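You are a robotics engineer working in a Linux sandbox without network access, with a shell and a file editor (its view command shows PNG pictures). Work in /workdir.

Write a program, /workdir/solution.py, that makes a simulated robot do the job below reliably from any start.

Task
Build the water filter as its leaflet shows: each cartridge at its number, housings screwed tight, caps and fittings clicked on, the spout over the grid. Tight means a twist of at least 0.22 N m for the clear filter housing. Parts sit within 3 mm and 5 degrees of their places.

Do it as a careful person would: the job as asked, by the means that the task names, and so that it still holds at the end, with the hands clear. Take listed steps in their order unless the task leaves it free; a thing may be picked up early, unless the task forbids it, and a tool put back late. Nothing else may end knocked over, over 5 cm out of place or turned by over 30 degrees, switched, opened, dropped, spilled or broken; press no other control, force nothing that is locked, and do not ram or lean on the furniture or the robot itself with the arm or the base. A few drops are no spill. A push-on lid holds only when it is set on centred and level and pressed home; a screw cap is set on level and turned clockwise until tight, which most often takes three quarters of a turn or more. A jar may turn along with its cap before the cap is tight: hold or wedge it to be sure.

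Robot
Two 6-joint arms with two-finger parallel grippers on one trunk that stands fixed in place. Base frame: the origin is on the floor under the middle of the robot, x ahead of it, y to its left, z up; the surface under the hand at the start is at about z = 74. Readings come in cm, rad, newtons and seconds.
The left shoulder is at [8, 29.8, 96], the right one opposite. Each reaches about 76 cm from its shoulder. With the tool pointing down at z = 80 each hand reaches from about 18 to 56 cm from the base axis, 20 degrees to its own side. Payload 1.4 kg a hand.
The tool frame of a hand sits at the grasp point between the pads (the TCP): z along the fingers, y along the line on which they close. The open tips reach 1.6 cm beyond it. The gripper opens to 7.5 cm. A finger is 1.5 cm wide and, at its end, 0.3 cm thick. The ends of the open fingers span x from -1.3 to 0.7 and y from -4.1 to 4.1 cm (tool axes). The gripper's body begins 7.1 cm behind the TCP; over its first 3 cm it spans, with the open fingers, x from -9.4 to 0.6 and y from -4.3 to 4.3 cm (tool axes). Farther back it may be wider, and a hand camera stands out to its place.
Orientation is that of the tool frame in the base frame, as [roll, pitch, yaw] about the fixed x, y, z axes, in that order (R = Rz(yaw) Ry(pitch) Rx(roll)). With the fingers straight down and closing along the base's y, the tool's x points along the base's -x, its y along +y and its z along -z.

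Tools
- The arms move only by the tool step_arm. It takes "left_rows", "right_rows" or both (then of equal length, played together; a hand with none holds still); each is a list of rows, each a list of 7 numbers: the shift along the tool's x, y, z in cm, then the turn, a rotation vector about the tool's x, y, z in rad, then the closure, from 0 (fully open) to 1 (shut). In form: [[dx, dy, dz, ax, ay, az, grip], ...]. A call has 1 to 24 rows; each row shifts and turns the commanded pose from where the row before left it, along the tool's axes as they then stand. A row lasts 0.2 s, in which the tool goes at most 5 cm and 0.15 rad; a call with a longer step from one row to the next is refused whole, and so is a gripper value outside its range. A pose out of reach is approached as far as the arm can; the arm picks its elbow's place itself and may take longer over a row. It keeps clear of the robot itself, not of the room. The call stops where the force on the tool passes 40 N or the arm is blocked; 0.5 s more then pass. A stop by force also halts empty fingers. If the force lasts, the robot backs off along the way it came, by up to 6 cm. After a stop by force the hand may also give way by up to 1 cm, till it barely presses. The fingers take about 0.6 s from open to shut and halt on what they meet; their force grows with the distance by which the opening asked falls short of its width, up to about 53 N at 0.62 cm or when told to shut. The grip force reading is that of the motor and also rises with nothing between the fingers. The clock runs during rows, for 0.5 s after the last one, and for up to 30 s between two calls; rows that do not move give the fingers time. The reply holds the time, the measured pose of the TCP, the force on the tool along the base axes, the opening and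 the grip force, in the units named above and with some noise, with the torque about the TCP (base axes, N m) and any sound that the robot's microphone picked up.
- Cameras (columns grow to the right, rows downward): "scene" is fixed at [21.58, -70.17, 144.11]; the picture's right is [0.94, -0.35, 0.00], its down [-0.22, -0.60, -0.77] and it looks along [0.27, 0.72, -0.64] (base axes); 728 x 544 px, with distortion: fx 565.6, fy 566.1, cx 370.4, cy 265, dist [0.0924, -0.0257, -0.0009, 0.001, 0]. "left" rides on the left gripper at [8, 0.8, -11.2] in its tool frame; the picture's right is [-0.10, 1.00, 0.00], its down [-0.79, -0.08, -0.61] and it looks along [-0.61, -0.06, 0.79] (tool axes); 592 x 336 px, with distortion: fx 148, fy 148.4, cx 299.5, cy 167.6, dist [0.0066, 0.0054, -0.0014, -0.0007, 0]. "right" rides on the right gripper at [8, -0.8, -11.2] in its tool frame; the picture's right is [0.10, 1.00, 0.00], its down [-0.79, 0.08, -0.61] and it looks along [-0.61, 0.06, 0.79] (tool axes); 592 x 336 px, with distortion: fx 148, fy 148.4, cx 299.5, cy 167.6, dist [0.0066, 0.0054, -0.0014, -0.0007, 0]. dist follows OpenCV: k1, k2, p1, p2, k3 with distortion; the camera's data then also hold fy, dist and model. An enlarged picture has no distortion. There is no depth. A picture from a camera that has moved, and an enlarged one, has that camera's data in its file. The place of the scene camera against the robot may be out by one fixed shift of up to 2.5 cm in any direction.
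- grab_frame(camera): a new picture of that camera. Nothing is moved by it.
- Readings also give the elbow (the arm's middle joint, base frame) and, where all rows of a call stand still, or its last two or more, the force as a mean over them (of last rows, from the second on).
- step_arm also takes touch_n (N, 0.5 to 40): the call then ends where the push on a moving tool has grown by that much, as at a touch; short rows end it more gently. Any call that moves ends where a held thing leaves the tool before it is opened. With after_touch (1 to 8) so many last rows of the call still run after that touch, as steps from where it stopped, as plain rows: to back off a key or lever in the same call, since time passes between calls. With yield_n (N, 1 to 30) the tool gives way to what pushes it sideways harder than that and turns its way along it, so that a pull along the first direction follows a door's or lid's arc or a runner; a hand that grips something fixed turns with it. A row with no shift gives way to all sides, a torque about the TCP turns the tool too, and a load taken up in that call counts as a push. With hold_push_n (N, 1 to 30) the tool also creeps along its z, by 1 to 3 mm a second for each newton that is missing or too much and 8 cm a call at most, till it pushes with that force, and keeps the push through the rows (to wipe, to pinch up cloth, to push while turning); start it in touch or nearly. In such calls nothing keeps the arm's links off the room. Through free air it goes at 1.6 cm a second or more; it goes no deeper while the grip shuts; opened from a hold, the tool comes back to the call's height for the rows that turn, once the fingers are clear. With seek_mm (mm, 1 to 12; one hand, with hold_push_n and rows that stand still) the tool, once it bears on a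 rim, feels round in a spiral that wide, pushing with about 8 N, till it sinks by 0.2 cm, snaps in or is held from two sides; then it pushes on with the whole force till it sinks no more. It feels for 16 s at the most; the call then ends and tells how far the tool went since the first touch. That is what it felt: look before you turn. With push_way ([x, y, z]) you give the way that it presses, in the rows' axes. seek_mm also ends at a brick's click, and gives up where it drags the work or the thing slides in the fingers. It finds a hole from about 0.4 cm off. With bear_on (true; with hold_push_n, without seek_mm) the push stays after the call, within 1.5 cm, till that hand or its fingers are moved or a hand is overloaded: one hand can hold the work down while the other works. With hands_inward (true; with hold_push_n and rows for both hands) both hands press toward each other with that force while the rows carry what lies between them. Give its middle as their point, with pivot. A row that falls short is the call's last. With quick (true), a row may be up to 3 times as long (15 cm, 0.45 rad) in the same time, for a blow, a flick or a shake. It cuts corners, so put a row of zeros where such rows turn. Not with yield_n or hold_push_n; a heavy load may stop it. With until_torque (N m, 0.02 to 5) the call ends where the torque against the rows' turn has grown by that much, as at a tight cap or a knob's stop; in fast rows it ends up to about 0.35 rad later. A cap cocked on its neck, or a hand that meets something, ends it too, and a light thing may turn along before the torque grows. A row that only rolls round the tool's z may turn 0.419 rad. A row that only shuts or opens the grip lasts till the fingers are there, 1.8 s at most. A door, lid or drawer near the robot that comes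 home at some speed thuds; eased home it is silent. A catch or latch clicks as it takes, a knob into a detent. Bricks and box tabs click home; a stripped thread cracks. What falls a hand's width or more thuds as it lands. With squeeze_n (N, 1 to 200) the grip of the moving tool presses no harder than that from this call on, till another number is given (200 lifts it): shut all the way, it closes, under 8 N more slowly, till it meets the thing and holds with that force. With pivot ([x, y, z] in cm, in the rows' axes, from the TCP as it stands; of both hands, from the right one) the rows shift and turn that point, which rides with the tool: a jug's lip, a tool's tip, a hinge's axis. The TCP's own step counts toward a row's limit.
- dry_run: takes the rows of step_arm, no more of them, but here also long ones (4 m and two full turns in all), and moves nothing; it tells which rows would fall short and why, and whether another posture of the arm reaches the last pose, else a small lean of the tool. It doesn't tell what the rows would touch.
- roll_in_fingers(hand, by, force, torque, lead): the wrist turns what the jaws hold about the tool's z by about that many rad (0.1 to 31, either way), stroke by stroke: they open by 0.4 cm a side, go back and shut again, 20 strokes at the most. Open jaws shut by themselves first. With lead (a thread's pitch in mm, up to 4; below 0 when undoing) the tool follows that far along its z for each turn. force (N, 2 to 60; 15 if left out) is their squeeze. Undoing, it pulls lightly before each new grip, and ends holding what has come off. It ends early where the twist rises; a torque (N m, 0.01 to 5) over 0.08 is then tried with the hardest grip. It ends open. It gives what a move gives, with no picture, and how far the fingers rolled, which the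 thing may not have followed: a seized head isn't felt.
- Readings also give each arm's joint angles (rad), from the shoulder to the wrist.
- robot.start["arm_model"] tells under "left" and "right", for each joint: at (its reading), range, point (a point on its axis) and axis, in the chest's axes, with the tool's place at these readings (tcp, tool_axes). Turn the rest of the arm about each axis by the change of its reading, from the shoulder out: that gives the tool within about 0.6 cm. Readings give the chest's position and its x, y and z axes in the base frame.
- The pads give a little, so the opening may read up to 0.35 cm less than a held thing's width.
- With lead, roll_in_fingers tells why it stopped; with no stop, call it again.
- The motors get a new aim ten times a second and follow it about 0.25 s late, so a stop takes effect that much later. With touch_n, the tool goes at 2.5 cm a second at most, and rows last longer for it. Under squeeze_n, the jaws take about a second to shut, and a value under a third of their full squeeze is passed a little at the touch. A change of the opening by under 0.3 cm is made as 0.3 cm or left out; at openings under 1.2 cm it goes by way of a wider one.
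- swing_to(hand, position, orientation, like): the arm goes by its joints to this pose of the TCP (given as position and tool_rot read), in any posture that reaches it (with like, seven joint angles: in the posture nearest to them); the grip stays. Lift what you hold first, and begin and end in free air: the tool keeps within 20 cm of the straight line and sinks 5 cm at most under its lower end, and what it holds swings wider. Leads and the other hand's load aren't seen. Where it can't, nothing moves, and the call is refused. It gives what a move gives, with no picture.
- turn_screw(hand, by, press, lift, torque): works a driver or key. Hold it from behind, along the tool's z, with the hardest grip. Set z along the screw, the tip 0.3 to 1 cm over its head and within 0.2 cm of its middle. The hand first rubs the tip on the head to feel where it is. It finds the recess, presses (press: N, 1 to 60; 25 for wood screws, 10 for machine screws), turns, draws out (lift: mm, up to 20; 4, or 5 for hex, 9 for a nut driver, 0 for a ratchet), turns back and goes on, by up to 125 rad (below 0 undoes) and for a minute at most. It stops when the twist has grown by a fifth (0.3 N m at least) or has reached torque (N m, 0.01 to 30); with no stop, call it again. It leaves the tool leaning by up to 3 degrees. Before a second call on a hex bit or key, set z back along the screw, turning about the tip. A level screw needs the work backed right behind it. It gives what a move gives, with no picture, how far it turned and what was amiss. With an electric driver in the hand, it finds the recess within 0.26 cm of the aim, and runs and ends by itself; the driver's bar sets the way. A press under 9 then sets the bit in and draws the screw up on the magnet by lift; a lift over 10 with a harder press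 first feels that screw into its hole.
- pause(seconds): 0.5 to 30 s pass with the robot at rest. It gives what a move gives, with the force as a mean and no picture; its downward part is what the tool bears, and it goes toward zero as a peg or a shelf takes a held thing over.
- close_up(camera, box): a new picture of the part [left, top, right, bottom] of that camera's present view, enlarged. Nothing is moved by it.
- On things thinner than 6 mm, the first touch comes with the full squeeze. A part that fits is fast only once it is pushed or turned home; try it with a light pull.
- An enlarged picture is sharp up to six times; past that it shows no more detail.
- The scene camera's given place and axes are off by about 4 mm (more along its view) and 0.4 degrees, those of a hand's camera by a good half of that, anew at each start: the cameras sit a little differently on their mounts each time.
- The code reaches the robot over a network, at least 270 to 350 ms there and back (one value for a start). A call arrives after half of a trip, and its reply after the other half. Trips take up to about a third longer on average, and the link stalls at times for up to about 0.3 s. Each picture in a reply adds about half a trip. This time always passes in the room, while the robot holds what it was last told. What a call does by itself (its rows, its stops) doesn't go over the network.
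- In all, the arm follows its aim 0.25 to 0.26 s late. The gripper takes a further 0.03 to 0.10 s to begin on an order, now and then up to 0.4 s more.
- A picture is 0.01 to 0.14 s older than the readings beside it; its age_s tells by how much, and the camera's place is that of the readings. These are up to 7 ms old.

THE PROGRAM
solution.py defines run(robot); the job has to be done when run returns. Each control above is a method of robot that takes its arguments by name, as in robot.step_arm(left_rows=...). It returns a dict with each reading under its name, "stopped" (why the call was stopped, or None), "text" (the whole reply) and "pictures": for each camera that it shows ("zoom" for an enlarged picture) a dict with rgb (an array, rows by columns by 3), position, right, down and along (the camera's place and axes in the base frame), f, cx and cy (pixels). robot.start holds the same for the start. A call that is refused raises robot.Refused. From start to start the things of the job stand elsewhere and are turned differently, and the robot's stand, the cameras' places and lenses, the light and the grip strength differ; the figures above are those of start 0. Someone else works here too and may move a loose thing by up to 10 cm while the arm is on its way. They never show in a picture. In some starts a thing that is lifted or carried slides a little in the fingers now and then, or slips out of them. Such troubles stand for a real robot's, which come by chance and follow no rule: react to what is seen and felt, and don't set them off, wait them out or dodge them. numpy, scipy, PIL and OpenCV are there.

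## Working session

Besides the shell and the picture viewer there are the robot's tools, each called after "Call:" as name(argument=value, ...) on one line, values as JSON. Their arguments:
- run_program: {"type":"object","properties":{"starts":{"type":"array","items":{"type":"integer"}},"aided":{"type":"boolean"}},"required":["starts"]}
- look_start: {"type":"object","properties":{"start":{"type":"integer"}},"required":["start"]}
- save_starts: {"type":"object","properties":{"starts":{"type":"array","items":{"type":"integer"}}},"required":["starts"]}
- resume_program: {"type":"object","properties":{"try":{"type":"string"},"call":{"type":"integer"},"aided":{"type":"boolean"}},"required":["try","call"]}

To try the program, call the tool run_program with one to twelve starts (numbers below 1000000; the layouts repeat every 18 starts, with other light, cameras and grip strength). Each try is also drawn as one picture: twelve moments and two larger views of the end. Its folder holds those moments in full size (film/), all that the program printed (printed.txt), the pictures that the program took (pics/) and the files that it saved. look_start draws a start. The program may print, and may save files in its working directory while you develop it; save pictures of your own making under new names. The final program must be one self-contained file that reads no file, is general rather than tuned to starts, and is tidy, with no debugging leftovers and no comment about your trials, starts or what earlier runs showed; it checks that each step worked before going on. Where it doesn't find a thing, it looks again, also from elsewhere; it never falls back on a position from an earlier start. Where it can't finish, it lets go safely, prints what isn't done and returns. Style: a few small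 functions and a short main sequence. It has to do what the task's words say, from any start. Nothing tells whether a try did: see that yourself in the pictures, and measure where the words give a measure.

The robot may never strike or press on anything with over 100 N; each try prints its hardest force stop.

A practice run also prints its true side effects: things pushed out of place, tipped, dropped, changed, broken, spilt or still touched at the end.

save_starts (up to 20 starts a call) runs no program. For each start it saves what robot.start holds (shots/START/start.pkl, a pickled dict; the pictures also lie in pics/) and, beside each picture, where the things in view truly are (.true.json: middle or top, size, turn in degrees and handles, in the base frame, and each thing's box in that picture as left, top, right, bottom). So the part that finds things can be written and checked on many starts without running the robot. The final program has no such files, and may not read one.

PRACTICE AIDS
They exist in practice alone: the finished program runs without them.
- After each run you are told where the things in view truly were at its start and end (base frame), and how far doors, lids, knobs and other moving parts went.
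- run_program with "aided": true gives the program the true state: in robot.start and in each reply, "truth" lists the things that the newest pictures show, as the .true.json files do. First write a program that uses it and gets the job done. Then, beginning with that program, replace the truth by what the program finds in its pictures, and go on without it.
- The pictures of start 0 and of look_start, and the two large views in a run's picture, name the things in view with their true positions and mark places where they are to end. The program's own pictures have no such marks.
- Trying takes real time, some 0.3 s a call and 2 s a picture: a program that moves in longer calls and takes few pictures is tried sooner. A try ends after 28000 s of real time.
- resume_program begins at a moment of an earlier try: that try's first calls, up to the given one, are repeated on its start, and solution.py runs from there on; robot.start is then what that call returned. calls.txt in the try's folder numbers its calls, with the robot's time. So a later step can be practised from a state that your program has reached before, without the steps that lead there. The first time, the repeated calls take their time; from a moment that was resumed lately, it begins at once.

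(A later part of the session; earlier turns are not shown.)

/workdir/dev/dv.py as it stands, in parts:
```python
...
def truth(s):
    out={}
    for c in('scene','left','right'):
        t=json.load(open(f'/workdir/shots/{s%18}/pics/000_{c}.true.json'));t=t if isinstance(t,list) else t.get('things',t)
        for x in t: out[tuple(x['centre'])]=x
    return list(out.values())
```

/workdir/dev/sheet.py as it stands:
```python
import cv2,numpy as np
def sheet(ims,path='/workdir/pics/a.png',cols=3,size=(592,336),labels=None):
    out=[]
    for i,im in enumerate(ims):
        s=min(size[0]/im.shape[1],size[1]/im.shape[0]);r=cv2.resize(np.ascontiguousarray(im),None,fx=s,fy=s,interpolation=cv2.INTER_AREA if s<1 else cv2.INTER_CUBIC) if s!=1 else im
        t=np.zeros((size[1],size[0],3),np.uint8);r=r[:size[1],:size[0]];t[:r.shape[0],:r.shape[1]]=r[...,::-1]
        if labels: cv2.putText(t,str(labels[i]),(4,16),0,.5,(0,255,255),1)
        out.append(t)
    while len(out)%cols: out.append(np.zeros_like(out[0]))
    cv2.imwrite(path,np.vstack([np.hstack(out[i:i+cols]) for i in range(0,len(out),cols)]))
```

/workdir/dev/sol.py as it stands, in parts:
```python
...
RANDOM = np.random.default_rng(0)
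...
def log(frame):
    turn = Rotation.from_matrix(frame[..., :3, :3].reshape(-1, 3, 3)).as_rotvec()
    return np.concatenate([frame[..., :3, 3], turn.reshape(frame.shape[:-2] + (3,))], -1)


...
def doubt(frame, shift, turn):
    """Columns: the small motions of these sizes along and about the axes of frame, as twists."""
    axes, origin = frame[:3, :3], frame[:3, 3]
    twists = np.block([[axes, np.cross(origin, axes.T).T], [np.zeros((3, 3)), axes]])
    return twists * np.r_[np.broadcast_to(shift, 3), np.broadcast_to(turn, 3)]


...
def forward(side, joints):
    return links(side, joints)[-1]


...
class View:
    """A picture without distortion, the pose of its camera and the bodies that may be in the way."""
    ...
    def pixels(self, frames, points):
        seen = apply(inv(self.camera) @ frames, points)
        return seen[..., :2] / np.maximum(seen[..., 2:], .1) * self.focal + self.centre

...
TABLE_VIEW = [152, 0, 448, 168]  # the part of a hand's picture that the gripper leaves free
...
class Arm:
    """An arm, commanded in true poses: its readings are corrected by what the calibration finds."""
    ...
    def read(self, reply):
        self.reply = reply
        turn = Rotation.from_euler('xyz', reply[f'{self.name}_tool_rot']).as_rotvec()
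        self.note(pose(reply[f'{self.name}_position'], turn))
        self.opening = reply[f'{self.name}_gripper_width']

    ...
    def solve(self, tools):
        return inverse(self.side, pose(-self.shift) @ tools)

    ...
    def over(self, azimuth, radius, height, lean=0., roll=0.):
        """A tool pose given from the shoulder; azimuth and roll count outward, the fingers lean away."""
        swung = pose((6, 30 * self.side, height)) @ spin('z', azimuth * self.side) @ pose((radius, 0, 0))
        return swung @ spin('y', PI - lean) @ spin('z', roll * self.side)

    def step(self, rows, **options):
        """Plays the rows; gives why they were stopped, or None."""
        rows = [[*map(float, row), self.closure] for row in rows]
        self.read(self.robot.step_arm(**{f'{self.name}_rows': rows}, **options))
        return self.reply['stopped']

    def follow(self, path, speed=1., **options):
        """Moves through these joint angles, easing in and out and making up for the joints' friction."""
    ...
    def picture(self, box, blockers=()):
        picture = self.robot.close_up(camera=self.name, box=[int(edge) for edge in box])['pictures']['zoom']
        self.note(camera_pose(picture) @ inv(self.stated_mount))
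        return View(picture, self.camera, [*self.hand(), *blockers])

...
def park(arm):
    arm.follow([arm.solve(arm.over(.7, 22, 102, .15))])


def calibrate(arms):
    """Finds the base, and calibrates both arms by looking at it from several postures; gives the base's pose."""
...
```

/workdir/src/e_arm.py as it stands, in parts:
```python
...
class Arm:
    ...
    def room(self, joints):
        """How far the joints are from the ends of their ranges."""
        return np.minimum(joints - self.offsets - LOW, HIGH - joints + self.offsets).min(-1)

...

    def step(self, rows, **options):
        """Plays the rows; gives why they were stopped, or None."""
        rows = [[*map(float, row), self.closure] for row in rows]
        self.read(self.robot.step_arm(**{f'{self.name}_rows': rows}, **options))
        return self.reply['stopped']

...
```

```bash
cd /workdir; cat src/g_calibration.py dev/x1.py dev/dv.py dev/build.py
```

```text
# ---------------------------------------------------------------- calibration

def find_base(arm):
    """The base as one uncalibrated hand camera sees it from where it is, or None."""
    view = arm.picture([130, 0, 470, 193])
    tint = tints(view)
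    white = (norm(tint[..., :2] - (.16, .1), axis=2) < .08) & (tint[..., 2] > -.1)
    white = cv2.GaussianBlur(white.astype(np.float32), (0, 0), 3)
    inner = np.array([(x, y, 0) for x in np.linspace(-7.5, 7.5, 6) for y in np.linspace(-12, 12, 8)])
    outer = np.array([(x, y, 0) for x in np.linspace(-12, 12, 7) for y in np.linspace(-16, 16, 9)
                      if abs(x) > 11 or abs(y) > 15])

    def score(frames):
        return sample(white, view.pixels(frames, inner)).mean(1) - sample(white, view.pixels(frames, outer)).mean(1)

    places = np.array([(x, y, TABLE + BASE_HEIGHT) for x in range(30, 70, 2) for y in range(-30, 30, 2)])
    frames = (pose(places)[:, None] @ spin('z', np.linspace(-.6, .6, 7))).reshape(-1, 4, 4)
    frames, _ = climb(score, frames[np.argsort(-score(frames))[:40:5]], doubt(np.eye(4), (1, 1, 0), (0, 0, .1)))
    for frame in frames[:4]:
        spread = doubt(inv(frame) @ arm.camera, 1, .03) + 0
        spread = np.hstack([spread, doubt(np.eye(4), 1, .04)])
        close = arm.zoom(apply(frame, BASE.points), 3)
        fit = locate(close, BASE, frame, spread)
        fit = locate(close, BASE, fit.frame, spread / 3)
        if fit.support > .55:
            return fit.frame
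    return None


def sight_base(arm, base, shift, turn):
    """What one picture of the base tells about the arm: its angles, the base from the camera, and a weight."""
    view = arm.zoom(apply(base, BASE.points), 1 + 2 * shift)
    wrist = inv(base) @ arm.tool @ pose((-4, 0, -15))
    spread = doubt(wrist, shift, turn)
    fit = locate(view, BASE, base, spread)
    fit = fit if fit.support > .6 else locate(view, BASE, fit.frame, spread / 2)
    if fit.support < .55 or fit.found < 200:
        return None
    play = doubt(wrist, .08, .004)
    return arm, arm.bent, inv(arm.camera) @ fit.frame, inv(np.linalg.cholesky(9 * inv(fit.certainty) + play @ play.T))


def adjust(arms, mounts, sights, base):
    """Sets the joint offsets, shoulder shift and camera mount that bring all sights to one base; gives that."""
    likely = np.r_[9, 9, 1, np.tile([.02, .02, .02, .05, .04, .04, .4, .3, .3, .05, .05, .1, .004, .004, .004], 2)]

    def misses(values):
        frame = pose((*values[:2], 0)) @ base @ spin('z', values[2])
        out = [values / likely]
        for arm, own in zip(arms, values[3:].reshape(2, -1)):
            arm.offsets, arm.shift, arm.mount = own[:6], own[6:9], mounts[arm] @ exp(own[9:])
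            mine = [sight[1:] for sight in sights if sight[0] is arm]
            if mine:
                angles, seen, weights = map(np.array, zip(*mine))
                error = log(inv(frame) @ arm.place(angles + arm.offsets) @ arm.mount @ seen)
                out.append((weights @ error[..., None]).ravel())
        return np.concatenate(out)

    values = least_squares(misses, np.zeros(len(likely)), x_scale=likely, loss='soft_l1', f_scale=3).x
    misses(values)
    return pose((*values[:2], 0)) @ base @ spin('z', values[2])


def level(frame, height):
    """The frame set upright at this height."""
    return pose((*frame[:2, 3], height), (0, 0, np.arctan2(frame[1, 0], frame[0, 0])))


def park(arm):
    arm.follow([arm.solve(arm.over(.7, 22, 102, .15))])


def calibrate(arms):
    """Finds the base, and calibrates both arms by looking at it from several postures; gives the base's pose."""
    base, sights, mounts = None, [], {arm: arm.mount for arm in arms}
    for arm in arms:
        arm.grip(FULL_OPENING)
        arm.follow([arm.solve(arm.over(arm.joints[0] * arm.side, 26, 103, .15))])
    for arm in arms:
        park(arm)
    for arm in arms:
        for azimuth, radius in ((-.6, 37), (-.85, 42), (-.35, 34), (-.6, 45)):
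            arm.follow([arm.solve(arm.over(azimuth, radius, 103, .45))])
            mount = arm.find_fingers()
            arm.mount = mounts[arm] = mounts[arm] if mount is None else mount
            seen = find_base(arm)
            if seen is not None:
                break
        else:
            raise Setback('the base is not found')
        sights.append(sight_base(arm, seen, .2, .01))
        base = adjust(arms, mounts, [s for s in sights if s], level(seen, TABLE + BASE_HEIGHT) if base is None else base)
        for joints in calibration_postures(arm, base):
            arm.follow([joints])
            sights.append(sight_base(arm, base, .5, .025))
            base = adjust(arms, mounts, [s for s in sights if s], base)
        park(arm)
    return base, sights


def calibration_postures(arm, base):
    """Varied postures above all parts, in which the base lies in the free part of the picture."""
    count = 4000
    tools = np.array([arm.over(*values) for values in RANDOM.uniform((-1.1, 26, 96, 0, 0), (0, 52, 102, .8, 0), (400, 5))])
    tools = (tools[:, None] @ exp(RANDOM.uniform(-1, 1, (400, count // 400, 6)) * (0, 0, 0, .5, 0, 1.4))).reshape(-1, 4, 4)
    joints = arm.solve(tools)
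    at = View(arm.lens, np.eye(4)).pixels(inv(tools @ arm.mount) @ base, [(0, 0, 0)])[:, 0]
    behind = apply(inv(base), tools[:, :3, 3])[:, 0] > 0
    joints = joints[(arm.room(joints) > .1) & (abs(at - (300, 95)) < (70, 30)).all(1) & ~behind]
    chosen = [arm.joints]
    while len(chosen) < 6 and len(joints):
        chosen.append(joints[norm(joints[:, None] - chosen, axis=2).min(1).argmax()])
    return sorted(chosen[1:], key=lambda angles: angles[5])
import pickle,time
SURVEY=[(-.9,42,.3),(-.85,24,.1),(-.35,24,.1),(-.4,42,.3),(.05,42,.3),(.1,24,.1),(.5,38,.25)]
def run(robot):
    np.set_printoptions(precision=3,suppress=True,linewidth=200)
    arms=[Arm(robot,n) for n in('left','right')];t=time.process_time()
    base,sights=calibrate(arms)
    print('base',base[:3,3],log(base)[5].round(3),[s is not None for s in sights].count(True),len(sights),'cpu',round(time.process_time()-t),'t',arms[1].reply['time_s'])
    out={'base':base,'views':[],'arms':{a.name:(a.offsets,a.shift,a.mount) for a in arms},'sights':[(s[0].name,*s[1:]) for s in sights if s],'moves':[]}
    for a in arms:
        for az,r,lean in SURVEY:
            T=a.over(az,r,102,lean);a.follow([a.solve(T)]);e=[a.miss(T)]
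            if az in(-.4,.1):
                for i in range(3): a.line(T);e.append(a.miss(T))
                out['moves'].append(e)
            v=a.picture(TABLE_VIEW)
            out['views'].append((a.name,dict(rgb=v.rgb,f=v.focal,cx=v.centre[0],cy=v.centre[1]),v.camera,a.tool))
        park(a)
    print(np.array(out['moves']).ravel())
    pickle.dump(out,open('log.pkl','wb'))
import os;os.environ["OMP_NUM_THREADS"]=os.environ["OPENBLAS_NUM_THREADS"]="1"
import sys,pickle,json,time;sys.path.insert(0,'/workdir/dev')
import build as _b;_b.build()
from sol import *
from sheet import sheet
np.set_printoptions(precision=3,suppress=True,linewidth=200)
def campose(p):
    T=np.eye(4);u,_,v=np.linalg.svd(np.array([p['right'],p['down'],p['along']]).T);T[:3,:3]=u@v;T[:3,3]=p['position'];return T
def toolof(r,hand):
    T=np.eye(4);T[:3,:3]=Rotation.from_euler('xyz',r[hand+'_tool_rot']).as_matrix();T[:3,3]=r[hand+'_position'];return T
def draw(view,items,z=1,im=None,col=(255,0,255)):
    im=cv2.resize(view.rgb,None,fx=z,fy=z,interpolation=cv2.INTER_CUBIC) if im is None else im
    for shape,frame in items:
        P,n=view.outline(shape,frame)
        for u in (view.pixels(frame,P)+.5)*z-.5: cv2.circle(im,tuple(int(a) for a in np.round(u*16)),11,col,-1,cv2.LINE_AA,4)
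    return im
def truth(s):
    out={}
    for c in('scene','left','right'):
        t=json.load(open(f'/workdir/shots/{s%18}/pics/000_{c}.true.json'));t=t if isinstance(t,list) else t.get('things',t)
        for x in t: out[tuple(x['centre'])]=x
    return list(out.values())
import glob,sys
def build(extra=None,path='/workdir/dev/sol.py'):
    t='\n\n'.join(open(f).read().strip('\n')+'\n' for f in sorted(glob.glob('/workdir/src/?_*.py')))
    if extra: t+='\n\n'+open(extra).read()
    open(path,'w').write(t)
if __name__=='__main__':
    build()
    if len(sys.argv)>1: build(None if sys.argv[1]=='final' else sys.argv[1],'/workdir/solution.py')
```

View /workdir/start0/pics/000_scene.png

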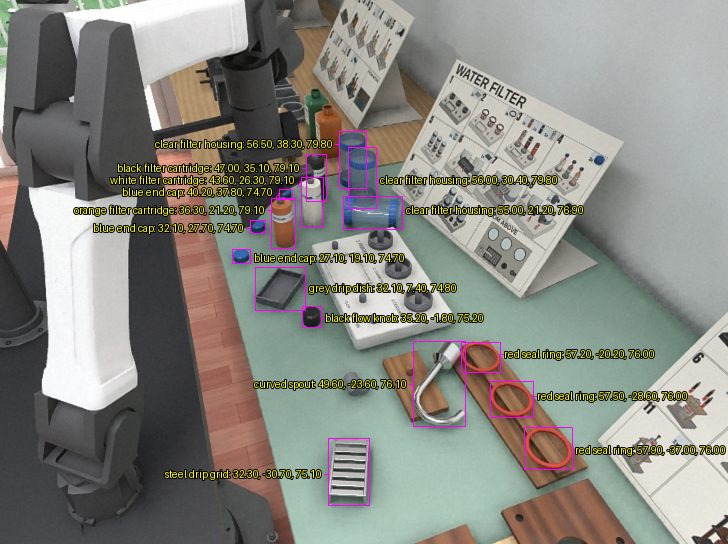

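```bash
cd /workdir; python - <<'E'
exec(open('/workdir/dev/dv.py').read())
for x in truth(0): print({k:v for k,v in x.items() if k!='box'})
E
cat dev/sheet.py; ls runs pics
```

```text
{'name': 'red seal ring', 'centre': [57.2, -20.2, 76.0], 'size': [5.9, 5.9, 0.5], 'yaw': -87.0, 'tilt': 0, 'foot_top_z': [75.8, 76.3]}
{'name': 'white filter cartridge', 'centre': [43.6, 26.3, 79.1], 'size': [3.8, 3.7, 10.3], 'yaw': 63.0, 'tilt': 0, 'foot_top_z': [74.0, 84.3]}
{'name': 'red seal ring', 'centre': [57.5, -28.6, 76.0], 'size': [5.9, 5.9, 0.5], 'yaw': -87.0, 'tilt': 0, 'foot_top_z': [75.8, 76.3]}
{'name': 'black filter cartridge', 'centre': [47.0, 35.1, 79.1], 'size': [3.8, 3.7, 10.3], 'yaw': 24.0, 'tilt': 0, 'foot_top_z': [74.0, 84.3]}
{'name': 'red seal ring', 'centre': [57.9, -37.0, 76.0], 'size': [5.9, 5.9, 0.5], 'yaw': -87.0, 'tilt': 0, 'foot_top_z': [75.8, 76.3]}
{'name': 'orange filter cartridge', 'centre': [36.3, 21.2, 79.1], 'size': [3.8, 3.7, 10.3], 'yaw': -160.0, 'tilt': 0, 'foot_top_z': [74.0, 84.3]}
{'name': 'grey drip dish', 'centre': [32.1, 7.4, 74.8], 'size': [8.5, 5.5, 1.6], 'yaw': -131.0, 'tilt': 0, 'foot_top_z': [74.0, 75.6]}
{'name': 'steel drip grid', 'centre': [32.3, -30.7, 75.1], 'size': [7.7, 4.7, 2.3], 'yaw': -113.0, 'tilt': 0, 'foot_top_z': [74.0, 76.3]}
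{'name': 'blue end cap', 'centre': [32.1, 27.7, 74.7], 'size': [3.0, 2.9, 1.4], 'yaw': -169.0, 'tilt': 0, 'foot_top_z': [74.0, 75.4]}
{'name': 'clear filter housing', 'centre': [55.0, 21.2, 76.9], 'size': [5.8, 5.8, 11.6], 'yaw': 89.0, 'tilt': 90, 'foot_top_z': [74.0, 79.8]}
{'name': 'blue end cap', 'centre': [27.1, 19.1, 74.7], 'size': [3.0, 2.9, 1.4], 'yaw': 35.0, 'tilt': 0, 'foot_top_z': [74.0, 75.4]}
{'name': 'clear filter housing', 'centre': [56.0, 30.4, 79.8], 'size': [5.8, 5.8, 11.6], 'yaw': -76.0, 'tilt': 0, 'foot_top_z': [74.0, 85.6]}
{'name': 'blue end cap', 'centre': [40.2, 37.8, 74.7], 'size': [3.0, 2.9, 1.4], 'yaw': -174.0, 'tilt': 0, 'foot_top_z': [74.0, 75.4]}
{'name': 'clear filter housing', 'centre': [56.5, 38.3, 79.8], 'size': [5.8, 5.8, 11.6], 'yaw': -90.0, 'tilt': 0, 'foot_top_z': [74.0, 85.6]}
{'name': 'curved spout', 'centre': [49.6, -23.6, 76.1], 'size': [9.2, 3.3, 13.1], 'yaw': -57.0, 'tilt': 94, 'foot_top_z': [73.8, 78.4]}
{'name': 'black flow knob', 'centre': [35.2, -1.8, 75.2], 'size': [3.0, 2.9, 2.4], 'yaw': -105.0, 'tilt': 0, 'foot_top_z': [74.0, 76.4]}
import cv2,numpy as np
def sheet(ims,path='/workdir/pics/a.png',cols=3,size=(592,336),labels=None):
    out=[]
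    for i,im in enumerate(ims):
        s=min(size[0]/im.shape[1],size[1]/im.shape[0]);r=cv2.resize(np.ascontiguousarray(im),None,fx=s,fy=s,interpolation=cv2.INTER_AREA if s<1 else cv2.INTER_CUBIC) if s!=1 else im
        t=np.zeros((size[1],size[0],3),np.uint8);r=r[:size[1],:size[0]];t[:r.shape[0],:r.shape[1]]=r[...,::-1]
        if labels: cv2.putText(t,str(labels[i]),(4,16),0,.5,(0,255,255),1)
        out.append(t)
    while len(out)%cols: out.append(np.zeros_like(out[0]))
    cv2.imwrite(path,np.vstack([np.hstack(out[i:i+cols]) for i in range(0,len(out),cols)]))
pics:
a.png
b.png
ov0.png
ov1.png
ov2.png

runs:
002_start0
003_start0
004_start0
004_start1
004_start4
005_start0
005_start1
006_start1
006_start10
007_start0
007_start15
008_start0
008_start15
```

```bash
cd /workdir
cat > dev/harness.py <<'E'
import pickle,time,sys
np.set_printoptions(precision=3,suppress=True,linewidth=200)
class Logged:
    def __init__(s,robot,first=0): s._r=robot;s.start=robot.start;s.Refused=robot.Refused;s.n=first;s.log=[];s.t=robot.start.get('time_s',0)
    def __getattr__(s,name):
        f=getattr(s._r,name)
        def call(**k):
            s.n+=1;r=f(**k);s.t=r.get('time_s',s.t)
            s.log.append((s.n,name,k,{a:b for a,b in r.items() if a not in('pictures','truth')}));s.last=r
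            return r
        return call
def _named():
    return {id(v):k for k,v in globals().items() if type(v).__name__ in('Shape','Kind')}
def save(path,obj):
    names=_named()
    class P(pickle.Pickler):
        def persistent_id(s,o):
            if isinstance(o,Logged): return 'robot'
            if isinstance(o,type) and o.__name__ in globals() and globals()[o.__name__] is o: return o.__name__
            return names.get(id(o))
    with open(path,'wb') as f: P(f).dump(obj)
def load(path,robot=None):
    class U(pickle.Unpickler):
        def persistent_load(s,k): return robot if k=='robot' else globals()[k]
    with open(path,'rb') as f: return U(f).load()
E
cat > dev/build.py <<'E'
import glob,sys
def build(extra=None,path='/workdir/dev/sol.py',harness=True):
    t='\n\n'.join(open(f).read().strip('\n')+'\n' for f in sorted(glob.glob('/workdir/src/?_*.py')))
    if harness: t+='\n\n'+open('/workdir/dev/harness.py').read()
    if extra: t+='\n\n'+open(extra).read()
    open(path,'w').write(t)
if __name__=='__main__':
    build()
    if len(sys.argv)>1: build(None if sys.argv[1]=='final' else sys.argv[1],'/workdir/solution.py',sys.argv[1]!='final')
E
python - <<'E'
import re
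p='/workdir/src/g_calibration.py';t=open(p).read()
t=t.replace("""        spread = doubt(inv(frame) @ arm.camera, 1, .03) + 0
        spread = np.hstack([spread, doubt(np.eye(4), 1, .04)])
""","""        spread = np.hstack([doubt(inv(frame) @ arm.camera, 1, .03), doubt(np.eye(4), 1, .04)])
""")
open(p,'w').write(t)
E
cat > dev/x2.py <<'E'
SURVEY=[(-.9,46,.3),(-.75,33,.1),(-.45,48,.25),(-.25,32,.1),(0,46,.25),(.3,33,.15),(.3,44,.3)]
def run(robot):
    robot=Logged(robot)
    arms=[Arm(robot,n) for n in('left','right')]
    base,sights=calibrate(arms)
    views=[]
    for a in arms:
        for az,r,lean in SURVEY:
            a.follow([a.solve(a.over(az,r+base[0,3]-52,102,lean))]);views.append(a.picture(TABLE_VIEW))
        park(a)
    scene=robot.close_up(camera='scene',box=[150,80,640,544])['pictures']['zoom']
    print('base',base[:2,3],log(base)[5].round(3),[s is not None for s in sights].count(True),'call',robot.n)
    for v in views: v.blockers=[]
    save('survey.pkl',dict(arms=arms,base=base,views=views,scene=scene,call=robot.n))
    moves=[]
    for a in arms:
        for az,r,z,lean in((-.5,54,92,.6),(0,40,93,.1)):
            a.follow([a.solve(a.over(az,r,z,lean))])
            moves.append((a.name,'big',a.aim,a.angles))
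            way=np.ones(6)
            for i in range(16):
                way=np.where(RANDOM.random(6)<.25,-way,way)
                aim=a.aim+way*RANDOM.uniform(.2,1,6)*np.array([.004,.006,.006,.014,.014,.014])*(1 if i%4 else 2.5)
                T=forward(a.side,np.array([a.aim,aim]));a.step([log(inv(T[0])@T[1])]);a.aim=aim
                moves.append((a.name,'small',aim,a.angles))
                if i%8==7:
                    a.step(np.zeros((3,6)));moves.append((a.name,'wait',aim,a.angles))
        park(a)
    save('moves.pkl',(moves,robot.log))
E
cd dev; python build.py x2.py; python -c "import ast;ast.parse(open('/workdir/solution.py').read())"
```

```text
(no output)
```

Call:
run_program(starts=[0,1,2,3,4,5,6,7,8])

```text
start 0: the program ran to its end; ended at 239 s after 150 calls; force stops 0; side effects: none; picture: runs/009_start0/film.png
truly, at the start (base frame, cm): red seal ring middle [57.2, -20.2, 76.0], turned -87.0 degrees; white filter cartridge middle [43.6, 26.3, 79.1], turned 63.0 degrees; red seal ring middle [57.5, -28.6, 76.0], turned -87.0 degrees; black filter cartridge middle [47.0, 35.1, 79.1], turned 24.0 degrees; red seal ring middle [57.9, -37.0, 76.0], turned -87.0 degrees; orange filter cartridge middle [36.3, 21.2, 79.1], turned -160.0 degrees; grey drip dish middle [32.1, 7.4, 74.8], turned -131.0 degrees; steel drip grid middle [32.3, -30.7, 75.1], turned -113.0 degrees; blue end cap middle [32.1, 27.7, 74.7], turned -169.0 degrees; clear filter housing middle [55.0, 21.2, 76.9], turned 89.0 degrees; blue end cap middle [27.1, 19.1, 74.7], turned 35.0 degrees; clear filter housing middle [56.0, 30.4, 79.8], turned -76.0 degrees; blue end cap middle [40.2, 37.8, 74.7], turned -174.0 degrees; clear filter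 housing middle [56.5, 38.3, 79.8], turned -90.0 degrees; curved spout middle [49.6, -23.6, 76.1], turned -57.0 degrees; black flow knob middle [35.2, -1.8, 75.2], turned -105.0 degrees
truly, at the end (base frame, cm): red seal ring middle [57.2, -20.2, 76.0], turned -87.0 degrees; white filter cartridge middle [43.6, 26.3, 79.1], turned 63.0 degrees; red seal ring middle [57.5, -28.6, 76.0], turned -87.0 degrees; black filter cartridge middle [47.0, 35.1, 79.1], turned 24.0 degrees; red seal ring middle [57.9, -37.0, 76.0], turned -87.0 degrees; orange filter cartridge middle [36.3, 21.2, 79.1], turned -160.0 degrees; grey drip dish middle [32.1, 7.4, 74.8], turned -131.0 degrees; steel drip grid middle [32.3, -30.7, 75.1], turned -113.0 degrees; blue end cap middle [32.1, 27.7, 74.7], turned -169.0 degrees; clear filter housing middle [55.0, 21.2, 76.9], turned 89.0 degrees; blue end cap middle [27.1, 19.1, 74.7], turned 35.0 degrees; clear filter housing middle [56.0, 30.4, 79.8], turned -76.0 degrees; blue end cap middle [40.2, 37.8, 74.7], turned -174.0 degrees; clear filter housing middle [56.5, 38.3, 79.8], turned -90.0 degrees; curved spout middle [49.6, -23.6, 76.1], turned -57.0 degrees; black flow knob middle [35.2, -1.8, 75.2], turned -105.0 degrees
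base [48.903  2.517] 0.019 12 call 72

start 1: the program ran to its end; ended at 242 s after 150 calls; force stops 0; side effects: none; picture: runs/009_start1/film.png
truly, at the start (base frame, cm): red seal ring middle [52.1, -27.9, 76.0], turned -90.0 degrees; white filter cartridge middle [39.2, 25.2, 79.1], turned -78.0 degrees; red seal ring middle [52.0, -36.3, 76.0], turned -90.0 degrees; black filter cartridge middle [31.2, 18.8, 79.1], turned 24.0 degrees; red seal ring middle [52.0, -44.7, 76.0], turned -90.0 degrees; orange filter cartridge middle [37.4, 9.3, 79.1], turned -101.0 degrees; grey drip dish middle [27.1, -6.5, 74.8], turned 23.0 degrees; steel drip grid middle [26.8, -35.0, 75.1], turned 144.0 degrees; blue end cap middle [26.8, 9.5, 74.7], turned -100.0 degrees; clear filter housing middle [50.4, 10.3, 76.9], turned 43.0 degrees; blue end cap middle [24.8, 16.0, 74.7], turned 165.0 degrees; clear filter housing middle [52.4, 20.6, 79.8], turned -81.0 degrees; blue end cap middle [26.7, 25.4, 74.7], turned 53.0 degrees; clear filter housing middle [51.5, 28.3, 79.8], turned -90.0 degrees; curved spout middle [40.4, -26.6, 75.2], turned -133.0 degrees; black flow knob middle [26.6, -27.0, 75.2], turned 45.0 degrees
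truly, at the end (base frame, cm): red seal ring middle [52.1, -27.9, 76.0], turned -90.0 degrees; white filter cartridge middle [39.2, 25.2, 79.1], turned -78.0 degrees; red seal ring middle [52.0, -36.3, 76.0], turned -90.0 degrees; black filter cartridge middle [31.2, 18.8, 79.1], turned 24.0 degrees; red seal ring middle [52.0, -44.7, 76.0], turned -90.0 degrees; orange filter cartridge middle [37.4, 9.3, 79.1], turned -101.0 degrees; grey drip dish middle [27.1, -6.5, 74.8], turned 23.0 degrees; steel drip grid middle [26.8, -35.0, 75.1], turned 144.0 degrees; blue end cap middle [26.8, 9.5, 74.7], turned -100.0 degrees; clear filter housing middle [50.4, 10.3, 76.9], turned 43.0 degrees; blue end cap middle [24.8, 16.0, 74.7], turned 165.0 degrees; clear filter housing middle [52.4, 20.6, 79.8], turned -81.0 degrees; blue end cap middle [26.7, 25.4, 74.7], turned 53.0 degrees; clear filter housing middle [51.5, 28.3, 79.8], turned -90.0 degrees; curved spout middle [40.4, -26.6, 75.2], turned -133.0 degrees; black flow knob middle [26.6, -27.0, 75.2], turned 45.0 degrees
base [43.752 -7.417] 0.02 12 call 72

start 2: the program ran to its end; ended at 232 s after 150 calls; force stops 0; side effects: none; picture: runs/009_start2/film.png
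truly, at the start (base frame, cm): red seal ring middle [60.8, -13.8, 76.0], turned -89.0 degrees; white filter cartridge middle [49.6, 33.5, 79.1], turned -84.0 degrees; red seal ring middle [60.9, -22.2, 76.0], turned -89.0 degrees; black filter cartridge middle [46.6, 42.2, 79.1], turned -19.0 degrees; red seal ring middle [61.1, -30.6, 76.0], turned -89.0 degrees; orange filter cartridge middle [43.1, 24.4, 79.1], turned -99.0 degrees; grey drip dish middle [35.9, -1.0, 74.8], turned -91.0 degrees; steel drip grid middle [40.8, -29.3, 75.1], turned -83.0 degrees; blue end cap middle [35.4, 22.0, 74.7], turned 84.0 degrees; clear filter housing middle [61.5, 25.7, 79.8], turned -90.0 degrees; blue end cap middle [36.9, 35.2, 74.7], turned 114.0 degrees; clear filter housing middle [60.9, 33.5, 76.9], turned 100.0 degrees; blue end cap middle [36.6, 41.3, 74.7], turned 31.0 degrees; clear filter housing middle [64.5, 43.5, 76.9], turned -177.0 degrees; curved spout middle [47.1, -11.3, 75.9], turned -110.0 degrees; black flow knob middle [50.4, -26.9, 75.2], turned 79.0 degrees
truly, at the end (base frame, cm): red seal ring middle [60.8, -13.8, 76.0], turned -89.0 degrees; white filter cartridge middle [49.6, 33.5, 79.1], turned -84.0 degrees; red seal ring middle [60.9, -22.2, 76.0], turned -89.0 degrees; black filter cartridge middle [46.6, 42.2, 79.1], turned -19.0 degrees; red seal ring middle [61.1, -30.6, 76.0], turned -89.0 degrees; orange filter cartridge middle [43.1, 24.4, 79.1], turned -99.0 degrees; grey drip dish middle [35.9, -1.0, 74.8], turned -91.0 degrees; steel drip grid middle [40.8, -29.3, 75.1], turned -83.0 degrees; blue end cap middle [35.4, 22.0, 74.7], turned 84.0 degrees; clear filter housing middle [61.5, 25.7, 79.8], turned -90.0 degrees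; blue end cap middle [36.9, 35.2, 74.7], turned 114.0 degrees; clear filter housing middle [60.9, 33.5, 76.9], turned 100.0 degrees; blue end cap middle [36.6, 41.3, 74.7], turned 31.0 degrees; clear filter housing middle [64.5, 43.5, 76.9], turned -177.0 degrees; curved spout middle [47.1, -11.3, 75.9], turned -110.0 degrees; black flow knob middle [50.4, -26.9, 75.2], turned 79.0 degrees
base [53.82   6.032] -0.015 12 call 72

start 3: the program crashed; ended at 50 s after 34 calls; force stops 0; side effects: none; picture: runs/009_start3/film.png
truly, at the start (base frame, cm): red seal ring middle [47.0, -7.9, 76.0], turned -90.0 degrees; white filter cartridge middle [33.4, 41.5, 79.1], turned 36.0 degrees; red seal ring middle [47.0, -16.3, 76.0], turned -90.0 degrees; black filter cartridge middle [32.2, 48.4, 79.1], turned 141.0 degrees; red seal ring middle [47.0, -24.7, 76.0], turned -90.0 degrees; orange filter cartridge middle [33.9, 30.2, 79.1], turned 49.0 degrees; grey drip dish middle [21.3, -13.7, 74.8], turned -64.0 degrees; steel drip grid middle [28.8, -27.0, 75.1], turned -17.0 degrees; blue end cap middle [24.1, 31.0, 74.7], turned 81.0 degrees; clear filter housing middle [48.6, 31.3, 76.9], turned 47.0 degrees; blue end cap middle [22.1, 37.5, 74.7], turned 76.0 degrees; clear filter housing middle [51.1, 39.7, 79.8], turned -103.0 degrees; blue end cap middle [18.0, 44.3, 74.7], turned -35.0 degrees; clear filter housing middle [48.5, 50.2, 76.9], turned -27.0 degrees; curved spout middle [36.8, -4.8, 75.4], turned 69.0 degrees; black flow knob middle [51.5, 1.2, 75.2], turned 87.0 degrees
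truly, at the end (base frame, cm): red seal ring middle [47.0, -7.9, 76.0], turned -90.0 degrees; white filter cartridge middle [33.4, 41.5, 79.1], turned 36.0 degrees; red seal ring middle [47.0, -16.3, 76.0], turned -90.0 degrees; black filter cartridge middle [32.2, 48.4, 79.1], turned 141.0 degrees; red seal ring middle [47.0, -24.7, 76.0], turned -90.0 degrees; orange filter cartridge middle [33.9, 30.2, 79.1], turned 49.0 degrees; grey drip dish middle [21.3, -13.7, 74.8], turned -64.0 degrees; steel drip grid middle [28.8, -27.0, 75.1], turned -17.0 degrees; blue end cap middle [24.1, 31.0, 74.7], turned 81.0 degrees; clear filter housing middle [48.6, 31.3, 76.9], turned 47.0 degrees; blue end cap middle [22.1, 37.5, 74.7], turned 76.0 degrees; clear filter housing middle [51.1, 39.7, 79.8], turned -103.0 degrees; blue end cap middle [18.0, 44.3, 74.7], turned -35.0 degrees; clear filter housing middle [48.5, 50.2, 76.9], turned -27.0 degrees; curved spout middle [36.8, -4.8, 75.4], turned 69.0 degrees; black flow knob middle [51.5, 1.2, 75.2], turned 87.0 degrees
Traceback (most recent call last):
  File "solution.py", line 714, in run
    base,sights=calibrate(arms)
                ~~~~~~~~~^^^^^^
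  File "solution.py", line 657, in calibrate
    raise Setback('the base is not found')
<run_path>.Setback: the base is not found

start 4: the program ran to its end; ended at 251 s after 150 calls; force stops 0; side effects: none; picture: runs/009_start4/film.png
truly, at the start (base frame, cm): red seal ring middle [52.0, -7.9, 76.0], turned -90.0 degrees; white filter cartridge middle [37.3, 31.0, 79.1], turned 129.0 degrees; red seal ring middle [52.0, -16.3, 76.0], turned -90.0 degrees; black filter cartridge middle [31.2, 45.1, 79.1], turned 121.0 degrees; red seal ring middle [52.0, -24.7, 76.0], turned -90.0 degrees; orange filter cartridge middle [25.8, 21.0, 79.1], turned -179.0 degrees; grey drip dish middle [27.6, 6.8, 74.8], turned -156.0 degrees; steel drip grid middle [26.0, -20.0, 75.1], turned -157.0 degrees; blue end cap middle [24.1, 30.1, 74.7], turned -41.0 degrees; clear filter housing middle [55.0, 30.1, 79.8], turned -76.0 degrees; blue end cap middle [25.3, 37.3, 74.7], turned -91.0 degrees; clear filter housing middle [50.4, 40.1, 76.9], turned 22.0 degrees; blue end cap middle [23.8, 45.5, 74.7], turned 50.0 degrees; clear filter housing middle [60.5, 46.1, 79.8], turned -75.0 degrees; curved spout middle [40.6, -15.5, 75.2], turned 22.0 degrees; black flow knob middle [27.1, -2.6, 75.2], turned -149.0 degrees
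truly, at the end (base frame, cm): red seal ring middle [52.0, -7.9, 76.0], turned -90.0 degrees; white filter cartridge middle [37.3, 31.0, 79.1], turned 129.0 degrees; red seal ring middle [52.0, -16.3, 76.0], turned -90.0 degrees; black filter cartridge middle [31.2, 45.1, 79.1], turned 121.0 degrees; red seal ring middle [52.0, -24.7, 76.0], turned -90.0 degrees; orange filter cartridge middle [25.8, 21.0, 79.1], turned -179.0 degrees; grey drip dish middle [27.6, 6.8, 74.8], turned -156.0 degrees; steel drip grid middle [26.0, -20.0, 75.1], turned -157.0 degrees; blue end cap middle [24.1, 30.1, 74.7], turned -41.0 degrees; clear filter housing middle [55.0, 30.1, 79.8], turned -76.0 degrees; blue end cap middle [25.3, 37.3, 74.7], turned -91.0 degrees; clear filter housing middle [50.4, 40.1, 76.9], turned 22.0 degrees; blue end cap middle [23.8, 45.5, 74.7], turned 50.0 degrees; clear filter housing middle [60.5, 46.1, 79.8], turned -75.0 degrees; curved spout middle [40.6, -15.5, 75.2], turned 22.0 degrees; black flow knob middle [27.1, -2.6, 75.2], turned -149.0 degrees
base [43.876 12.357] 0.017 12 call 72

start 5: the program ran to its end; ended at 251 s after 150 calls; force stops 0; side effects: none; picture: runs/009_start5/film.png
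truly, at the start (base frame, cm): red seal ring middle [53.3, -19.6, 76.0], turned -90.0 degrees; white filter cartridge middle [25.5, 20.0, 79.1], turned -69.0 degrees; red seal ring middle [53.2, -28.0, 76.0], turned -90.0 degrees; black filter cartridge middle [45.2, 36.4, 79.1], turned 138.0 degrees; red seal ring middle [53.1, -36.4, 76.0], turned -90.0 degrees; orange filter cartridge middle [35.8, 20.3, 79.1], turned 120.0 degrees; grey drip dish middle [26.3, -24.5, 74.8], turned 102.0 degrees; steel drip grid middle [26.6, -36.5, 75.1], turned -156.0 degrees; blue end cap middle [24.5, 26.1, 74.7], turned -79.0 degrees; clear filter housing middle [45.6, 26.0, 79.8], turned -104.0 degrees; blue end cap middle [32.3, 26.5, 74.7], turned -61.0 degrees; clear filter housing middle [56.5, 26.1, 76.9], turned -133.0 degrees; blue end cap middle [28.2, 36.3, 74.7], turned 28.0 degrees; clear filter housing middle [56.9, 38.6, 76.9], turned -168.0 degrees; curved spout middle [37.7, -21.0, 75.7], turned -17.0 degrees; black flow knob middle [45.5, -32.8, 75.2], turned 124.0 degrees
truly, at the end (base frame, cm): red seal ring middle [53.3, -19.6, 76.0], turned -90.0 degrees; white filter cartridge middle [25.5, 20.0, 79.1], turned -69.0 degrees; red seal ring middle [53.2, -28.0, 76.0], turned -90.0 degrees; black filter cartridge middle [45.2, 36.4, 79.1], turned 138.0 degrees; red seal ring middle [53.1, -36.4, 76.0], turned -90.0 degrees; orange filter cartridge middle [35.8, 20.3, 79.1], turned 120.0 degrees; grey drip dish middle [26.3, -24.5, 74.8], turned 102.0 degrees; steel drip grid middle [26.6, -36.5, 75.1], turned -156.0 degrees; blue end cap middle [24.5, 26.1, 74.7], turned -79.0 degrees; clear filter housing middle [45.6, 26.0, 79.8], turned -104.0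 degrees; blue end cap middle [32.3, 26.5, 74.7], turned -61.0 degrees; clear filter housing middle [56.5, 26.1, 76.9], turned -133.0 degrees; blue end cap middle [28.2, 36.3, 74.7], turned 28.0 degrees; clear filter housing middle [56.9, 38.6, 76.9], turned -168.0 degrees; curved spout middle [37.7, -21.0, 75.7], turned -17.0 degrees; black flow knob middle [45.5, -32.8, 75.2], turned 124.0 degrees
base [42.999  1.04 ] -0.02 12 call 72

start 6: the program ran to its end; ended at 243 s after 152 calls; force stops 0; side effects: none; picture: runs/009_start6/film.png
truly, at the start (base frame, cm): red seal ring middle [51.5, -7.1, 76.0], turned -89.0 degrees; white filter cartridge middle [45.8, 41.7, 79.1], turned -22.0 degrees; red seal ring middle [51.6, -15.5, 76.0], turned -89.0 degrees; black filter cartridge middle [38.4, 47.5, 79.1], turned 32.0 degrees; red seal ring middle [51.8, -23.9, 76.0], turned -89.0 degrees; orange filter cartridge middle [29.3, 23.4, 79.1], turned 22.0 degrees; grey drip dish middle [25.5, -8.0, 74.8], turned 113.0 degrees; steel drip grid middle [32.3, -20.3, 75.1], turned 70.0 degrees; blue end cap middle [24.8, 34.4, 74.7], turned 111.0 degrees; clear filter housing middle [55.0, 31.2, 76.9], turned 46.0 degrees; blue end cap middle [31.8, 36.8, 74.7], turned 9.0 degrees; clear filter housing middle [42.6, 32.7, 79.8], turned -89.0 degrees; blue end cap middle [24.7, 48.0, 74.7], turned -59.0 degrees; clear filter housing middle [61.6, 45.0, 76.9], turned -143.0 degrees; curved spout middle [38.2, -6.0, 75.7], turned 41.0 degrees; black flow knob middle [65.1, -11.3, 75.2], turned 112.0 degrees
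truly, at the end (base frame, cm): red seal ring middle [51.5, -7.1, 76.0], turned -89.0 degrees; white filter cartridge middle [45.8, 41.7, 79.1], turned -22.0 degrees; red seal ring middle [51.6, -15.5, 76.0], turned -89.0 degrees; black filter cartridge middle [38.4, 47.5, 79.1], turned 32.0 degrees; red seal ring middle [51.8, -23.9, 76.0], turned -89.0 degrees; orange filter cartridge middle [29.3, 23.4, 79.1], turned 22.0 degrees; grey drip dish middle [25.5, -8.0, 74.8], turned 113.0 degrees; steel drip grid middle [32.3, -20.3, 75.1], turned 70.0 degrees; blue end cap middle [24.8, 34.4, 74.7], turned 111.0 degrees; clear filter housing middle [55.0, 31.2, 76.9], turned 46.0 degrees; blue end cap middle [31.8, 36.8, 74.7], turned 9.0 degrees; clear filter housing middle [42.6, 32.7, 79.8], turned -89.0 degrees; blue end cap middle [24.7, 48.0, 74.7], turned -59.0 degrees; clear filter housing middle [61.6, 45.0, 76.9], turned -143.0 degrees; curved spout middle [38.2, -6.0, 75.7], turned 41.0 degrees; black flow knob middle [65.1, -11.3, 75.2], turned 112.0 degrees
base [44.193 12.451] 0.016 12 call 74

start 7: the program ran to its end; ended at 245 s after 150 calls; force stops 0; side effects: none; picture: runs/009_start7/film.png
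truly, at the start (base frame, cm): red seal ring middle [57.0, -12.9, 76.0], turned -94.0 degrees; white filter cartridge middle [48.2, 34.8, 79.1], turned -98.0 degrees; red seal ring middle [56.4, -21.2, 76.0], turned -94.0 degrees; black filter cartridge middle [50.1, 41.3, 79.1], turned 95.0 degrees; red seal ring middle [55.8, -29.6, 76.0], turned -94.0 degrees; orange filter cartridge middle [50.7, 27.4, 79.1], turned -26.0 degrees; grey drip dish middle [31.8, 6.7, 74.8], turned -83.0 degrees; steel drip grid middle [39.9, -30.5, 75.1], turned -15.0 degrees; blue end cap middle [29.2, 23.2, 74.7], turned 158.0 degrees; clear filter housing middle [64.0, 32.5, 76.9], turned 152.0 degrees; blue end cap middle [34.1, 29.5, 74.7], turned -102.0 degrees; clear filter housing middle [56.5, 34.5, 79.8], turned -90.0 degrees; blue end cap middle [41.1, 39.3, 74.7], turned -61.0 degrees; clear filter housing middle [65.6, 43.4, 76.9], turned -12.0 degrees; curved spout middle [42.6, -17.4, 81.7], turned -107.0 degrees; black flow knob middle [31.3, -10.6, 75.2], turned 179.0 degrees
truly, at the end (base frame, cm): red seal ring middle [57.0, -12.9, 76.0], turned -94.0 degrees; white filter cartridge middle [48.2, 34.8, 79.1], turned -98.0 degrees; red seal ring middle [56.4, -21.2, 76.0], turned -94.0 degrees; black filter cartridge middle [50.1, 41.3, 79.1], turned 95.0 degrees; red seal ring middle [55.8, -29.6, 76.0], turned -94.0 degrees; orange filter cartridge middle [50.7, 27.4, 79.1], turned -26.0 degrees; grey drip dish middle [31.8, 6.7, 74.8], turned -83.0 degrees; steel drip grid middle [39.9, -30.5, 75.1], turned -15.0 degrees; blue end cap middle [29.2, 23.2, 74.7], turned 158.0 degrees; clear filter housing middle [64.0, 32.5, 76.9], turned 152.0 degrees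; blue end cap middle [34.1, 29.5, 74.7], turned -102.0 degrees; clear filter housing middle [56.5, 34.5, 79.8], turned -90.0 degrees; blue end cap middle [41.1, 39.3, 74.7], turned -61.0 degrees; clear filter housing middle [65.6, 43.4, 76.9], turned -12.0 degrees; curved spout middle [42.6, -17.4, 81.7], turned -107.0 degrees; black flow knob middle [31.3, -10.6, 75.2], turned 179.0 degrees
base [48.382  6.734] 0.005 12 call 72

start 8: the program ran to its end; ended at 249 s after 150 calls; force stops 0; side effects: none; picture: runs/009_start8/film.png
truly, at the start (base frame, cm): red seal ring middle [57.6, -13.4, 76.0], turned -89.0 degrees; white filter cartridge middle [46.6, 33.0, 79.1], turned 37.0 degrees; red seal ring middle [57.6, -21.8, 76.0], turned -89.0 degrees; black filter cartridge middle [53.6, 42.9, 79.1], turned 143.0 degrees; red seal ring middle [57.7, -30.2, 76.0], turned -89.0 degrees; orange filter cartridge middle [45.7, 25.6, 79.1], turned 92.0 degrees; grey drip dish middle [32.3, -16.1, 74.8], turned 22.0 degrees; steel drip grid middle [40.9, -30.1, 75.1], turned -78.0 degrees; blue end cap middle [32.4, 25.6, 74.7], turned 136.0 degrees; clear filter housing middle [54.4, 25.1, 79.8], turned -86.0 degrees; blue end cap middle [38.8, 29.9, 74.7], turned -54.0 degrees; clear filter housing middle [56.6, 34.1, 76.9], turned 104.0 degrees; blue end cap middle [33.0, 44.3, 74.7], turned 103.0 degrees; clear filter housing middle [68.7, 37.6, 76.9], turned -147.0 degrees; curved spout middle [48.1, -15.7, 76.1], turned -153.0 degrees; black flow knob middle [33.8, -7.0, 75.2], turned -177.0 degrees
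truly, at the end (base frame, cm): red seal ring middle [57.6, -13.4, 76.0], turned -89.0 degrees; white filter cartridge middle [46.6, 33.0, 79.1], turned 37.0 degrees; red seal ring middle [57.6, -21.8, 76.0], turned -89.0 degrees; black filter cartridge middle [53.6, 42.9, 79.1], turned 143.0 degrees; red seal ring middle [57.7, -30.2, 76.0], turned -89.0 degrees; orange filter cartridge middle [45.7, 25.6, 79.1], turned 92.0 degrees; grey drip dish middle [32.3, -16.1, 74.8], turned 22.0 degrees; steel drip grid middle [40.9, -30.1, 75.1], turned -78.0 degrees; blue end cap middle [32.4, 25.6, 74.7], turned 136.0 degrees; clear filter housing middle [54.4, 25.1, 79.8], turned -86.0 degrees; blue end cap middle [38.8, 29.9, 74.7], turned -54.0 degrees; clear filter housing middle [56.6, 34.1, 76.9], turned 104.0 degrees; blue end cap middle [33.0, 44.3, 74.7], turned 103.0 degrees; clear filter housing middle [68.7, 37.6, 76.9], turned -147.0 degrees; curved spout middle [48.1, -15.7, 76.1], turned -153.0 degrees; black flow knob middle [33.8, -7.0, 75.2], turned -177.0 degrees
base [47.618  6.55 ] 0.005 12 call 72
```

```bash
cd /workdir; ls runs/009_start3/pics | head -40 | tr '\n' ' '; python - <<'E'
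exec(open('/workdir/dev/dv.py').read())
import glob
fs=sorted(glob.glob('/workdir/runs/009_start3/pics/*.png'))
fs=[f for f in fs if 'zoom' in f]
print(len(fs))
sheet([cv2.imread(f)[...,::-1] for f in fs[:12]],cols=4,size=(400,228),labels=[f.split('/')[-1] for f in fs])
E
```

```text
000_left.json 000_left.png 000_right.json 000_right.png 000_scene.json 000_scene.png 010_zoom.json 010_zoom.png 011_zoom.json 011_zoom.png 013_zoom.json 013_zoom.png 014_zoom.json 014_zoom.png 015_zoom.json 015_zoom.png 016_zoom.json 016_zoom.png 019_zoom.json 019_zoom.png 020_zoom.json 020_zoom.png 021_zoom.json 021_zoom.png 022_zoom.json 022_zoom.png 023_zoom.json 023_zoom.png 024_zoom.json 024_zoom.png 027_zoom.json 027_zoom.png 028_zoom.json 028_zoom.png 029_zoom.json 029_zoom.png 031_zoom.json 031_zoom.png 032_zoom.json 032_zoom.png 24
```

View /workdir/pics/a.png

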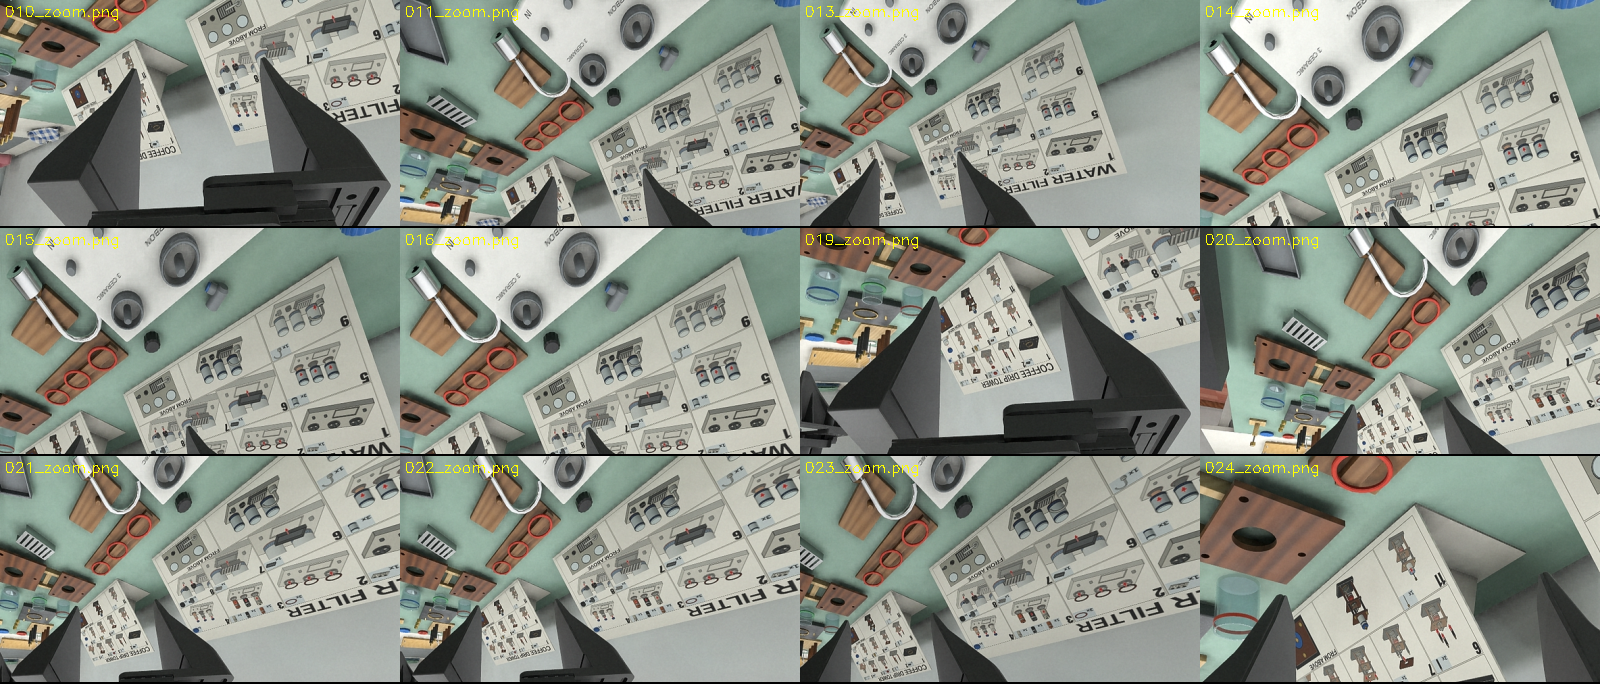

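```bash
cd /workdir; python - <<'E'
p='/workdir/src/e_arm.py';t=open(p).read()
t=t.replace('''    def step(self, rows''','''    def overlook(self, x, y):
        """Moves, high above all things, to where the camera has this point of the table in its free view."""
        ahead, outward = x - 6, y * self.side - 30
        far = np.hypot(ahead, outward)
        lean = np.clip((far - 35) / 70, 0, .5)
        radius = np.clip(far + 8.6 + 11 * lean - 37 * np.tan(lean + .35), 20, 52)
        self.follow([self.solve(self.over(np.arctan2(outward, ahead), radius, 102, lean))])

    def step(self, rows''')
open(p,'w').write(t)
p='/workdir/src/g_calibration.py';t=open(p).read()
t=t.replace('''        for azimuth, radius in ((-.6, 37), (-.85, 42), (-.35, 34), (-.6, 45)):
            arm.follow([arm.solve(arm.over(azimuth, radius, 103, .45))])
''','''        for x, y in [(46, 3) if base is None else base[:2, 3], (38, 10), (38, -8), (56, -8), (56, 10)]:
            arm.overlook(x, y)
''').replace("range(30, 70, 2)","range(26, 70, 2)")
open(p,'w').write(t)
p='/workdir/dev/x2.py';t=open(p).read()
t=t.replace('''        for az,r,lean in SURVEY:
            a.follow([a.solve(a.over(az,r+base[0,3]-52,102,lean))]);views''','''        for x,y in ((6,-6),(-14,-6),(-14,12),(8,14),(10,30),(-2,40),(-16,32)):
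            a.overlook(base[0,3]+x,base[1,3]+y*a.side);views''')
t=t[:t.index("    moves=[]")]
open(p,'w').write(t)
E
cd dev; python build.py x2.py; python - <<'E'
exec(open('/workdir/dev/dv.py').read())
S=load('/workdir/runs/009_start0/survey.pkl');a=S['arms'][0]
for far in (20,28,35,45,55,65,72):
    lean = np.clip((far - 35) / 70, 0, .5);radius = np.clip(far + 8.6 + 11 * lean - 37 * np.tan(lean + .35), 20, 52)
    T=a.over(0,radius,102,lean);print(far,round(radius,1),a.room(a.solve(T)).round(2),View(a.lens,T@a.mount).pixels(np.eye(4),[(6+far,30,75)]))
E
```

```text
20 20.0 0.06 [[299.253  95.251]]
28 23.1 0.06 [[301.165 116.188]]
35 30.1 0.02 [[301.165 116.188]]
45 35.3 0.12 [[301.436 118.003]]
55 39.4 0.25 [[301.881 120.819]]
65 41.8 0.44 [[302.482 124.298]]
72 44.0 0.53 [[302.825 126.092]]
```

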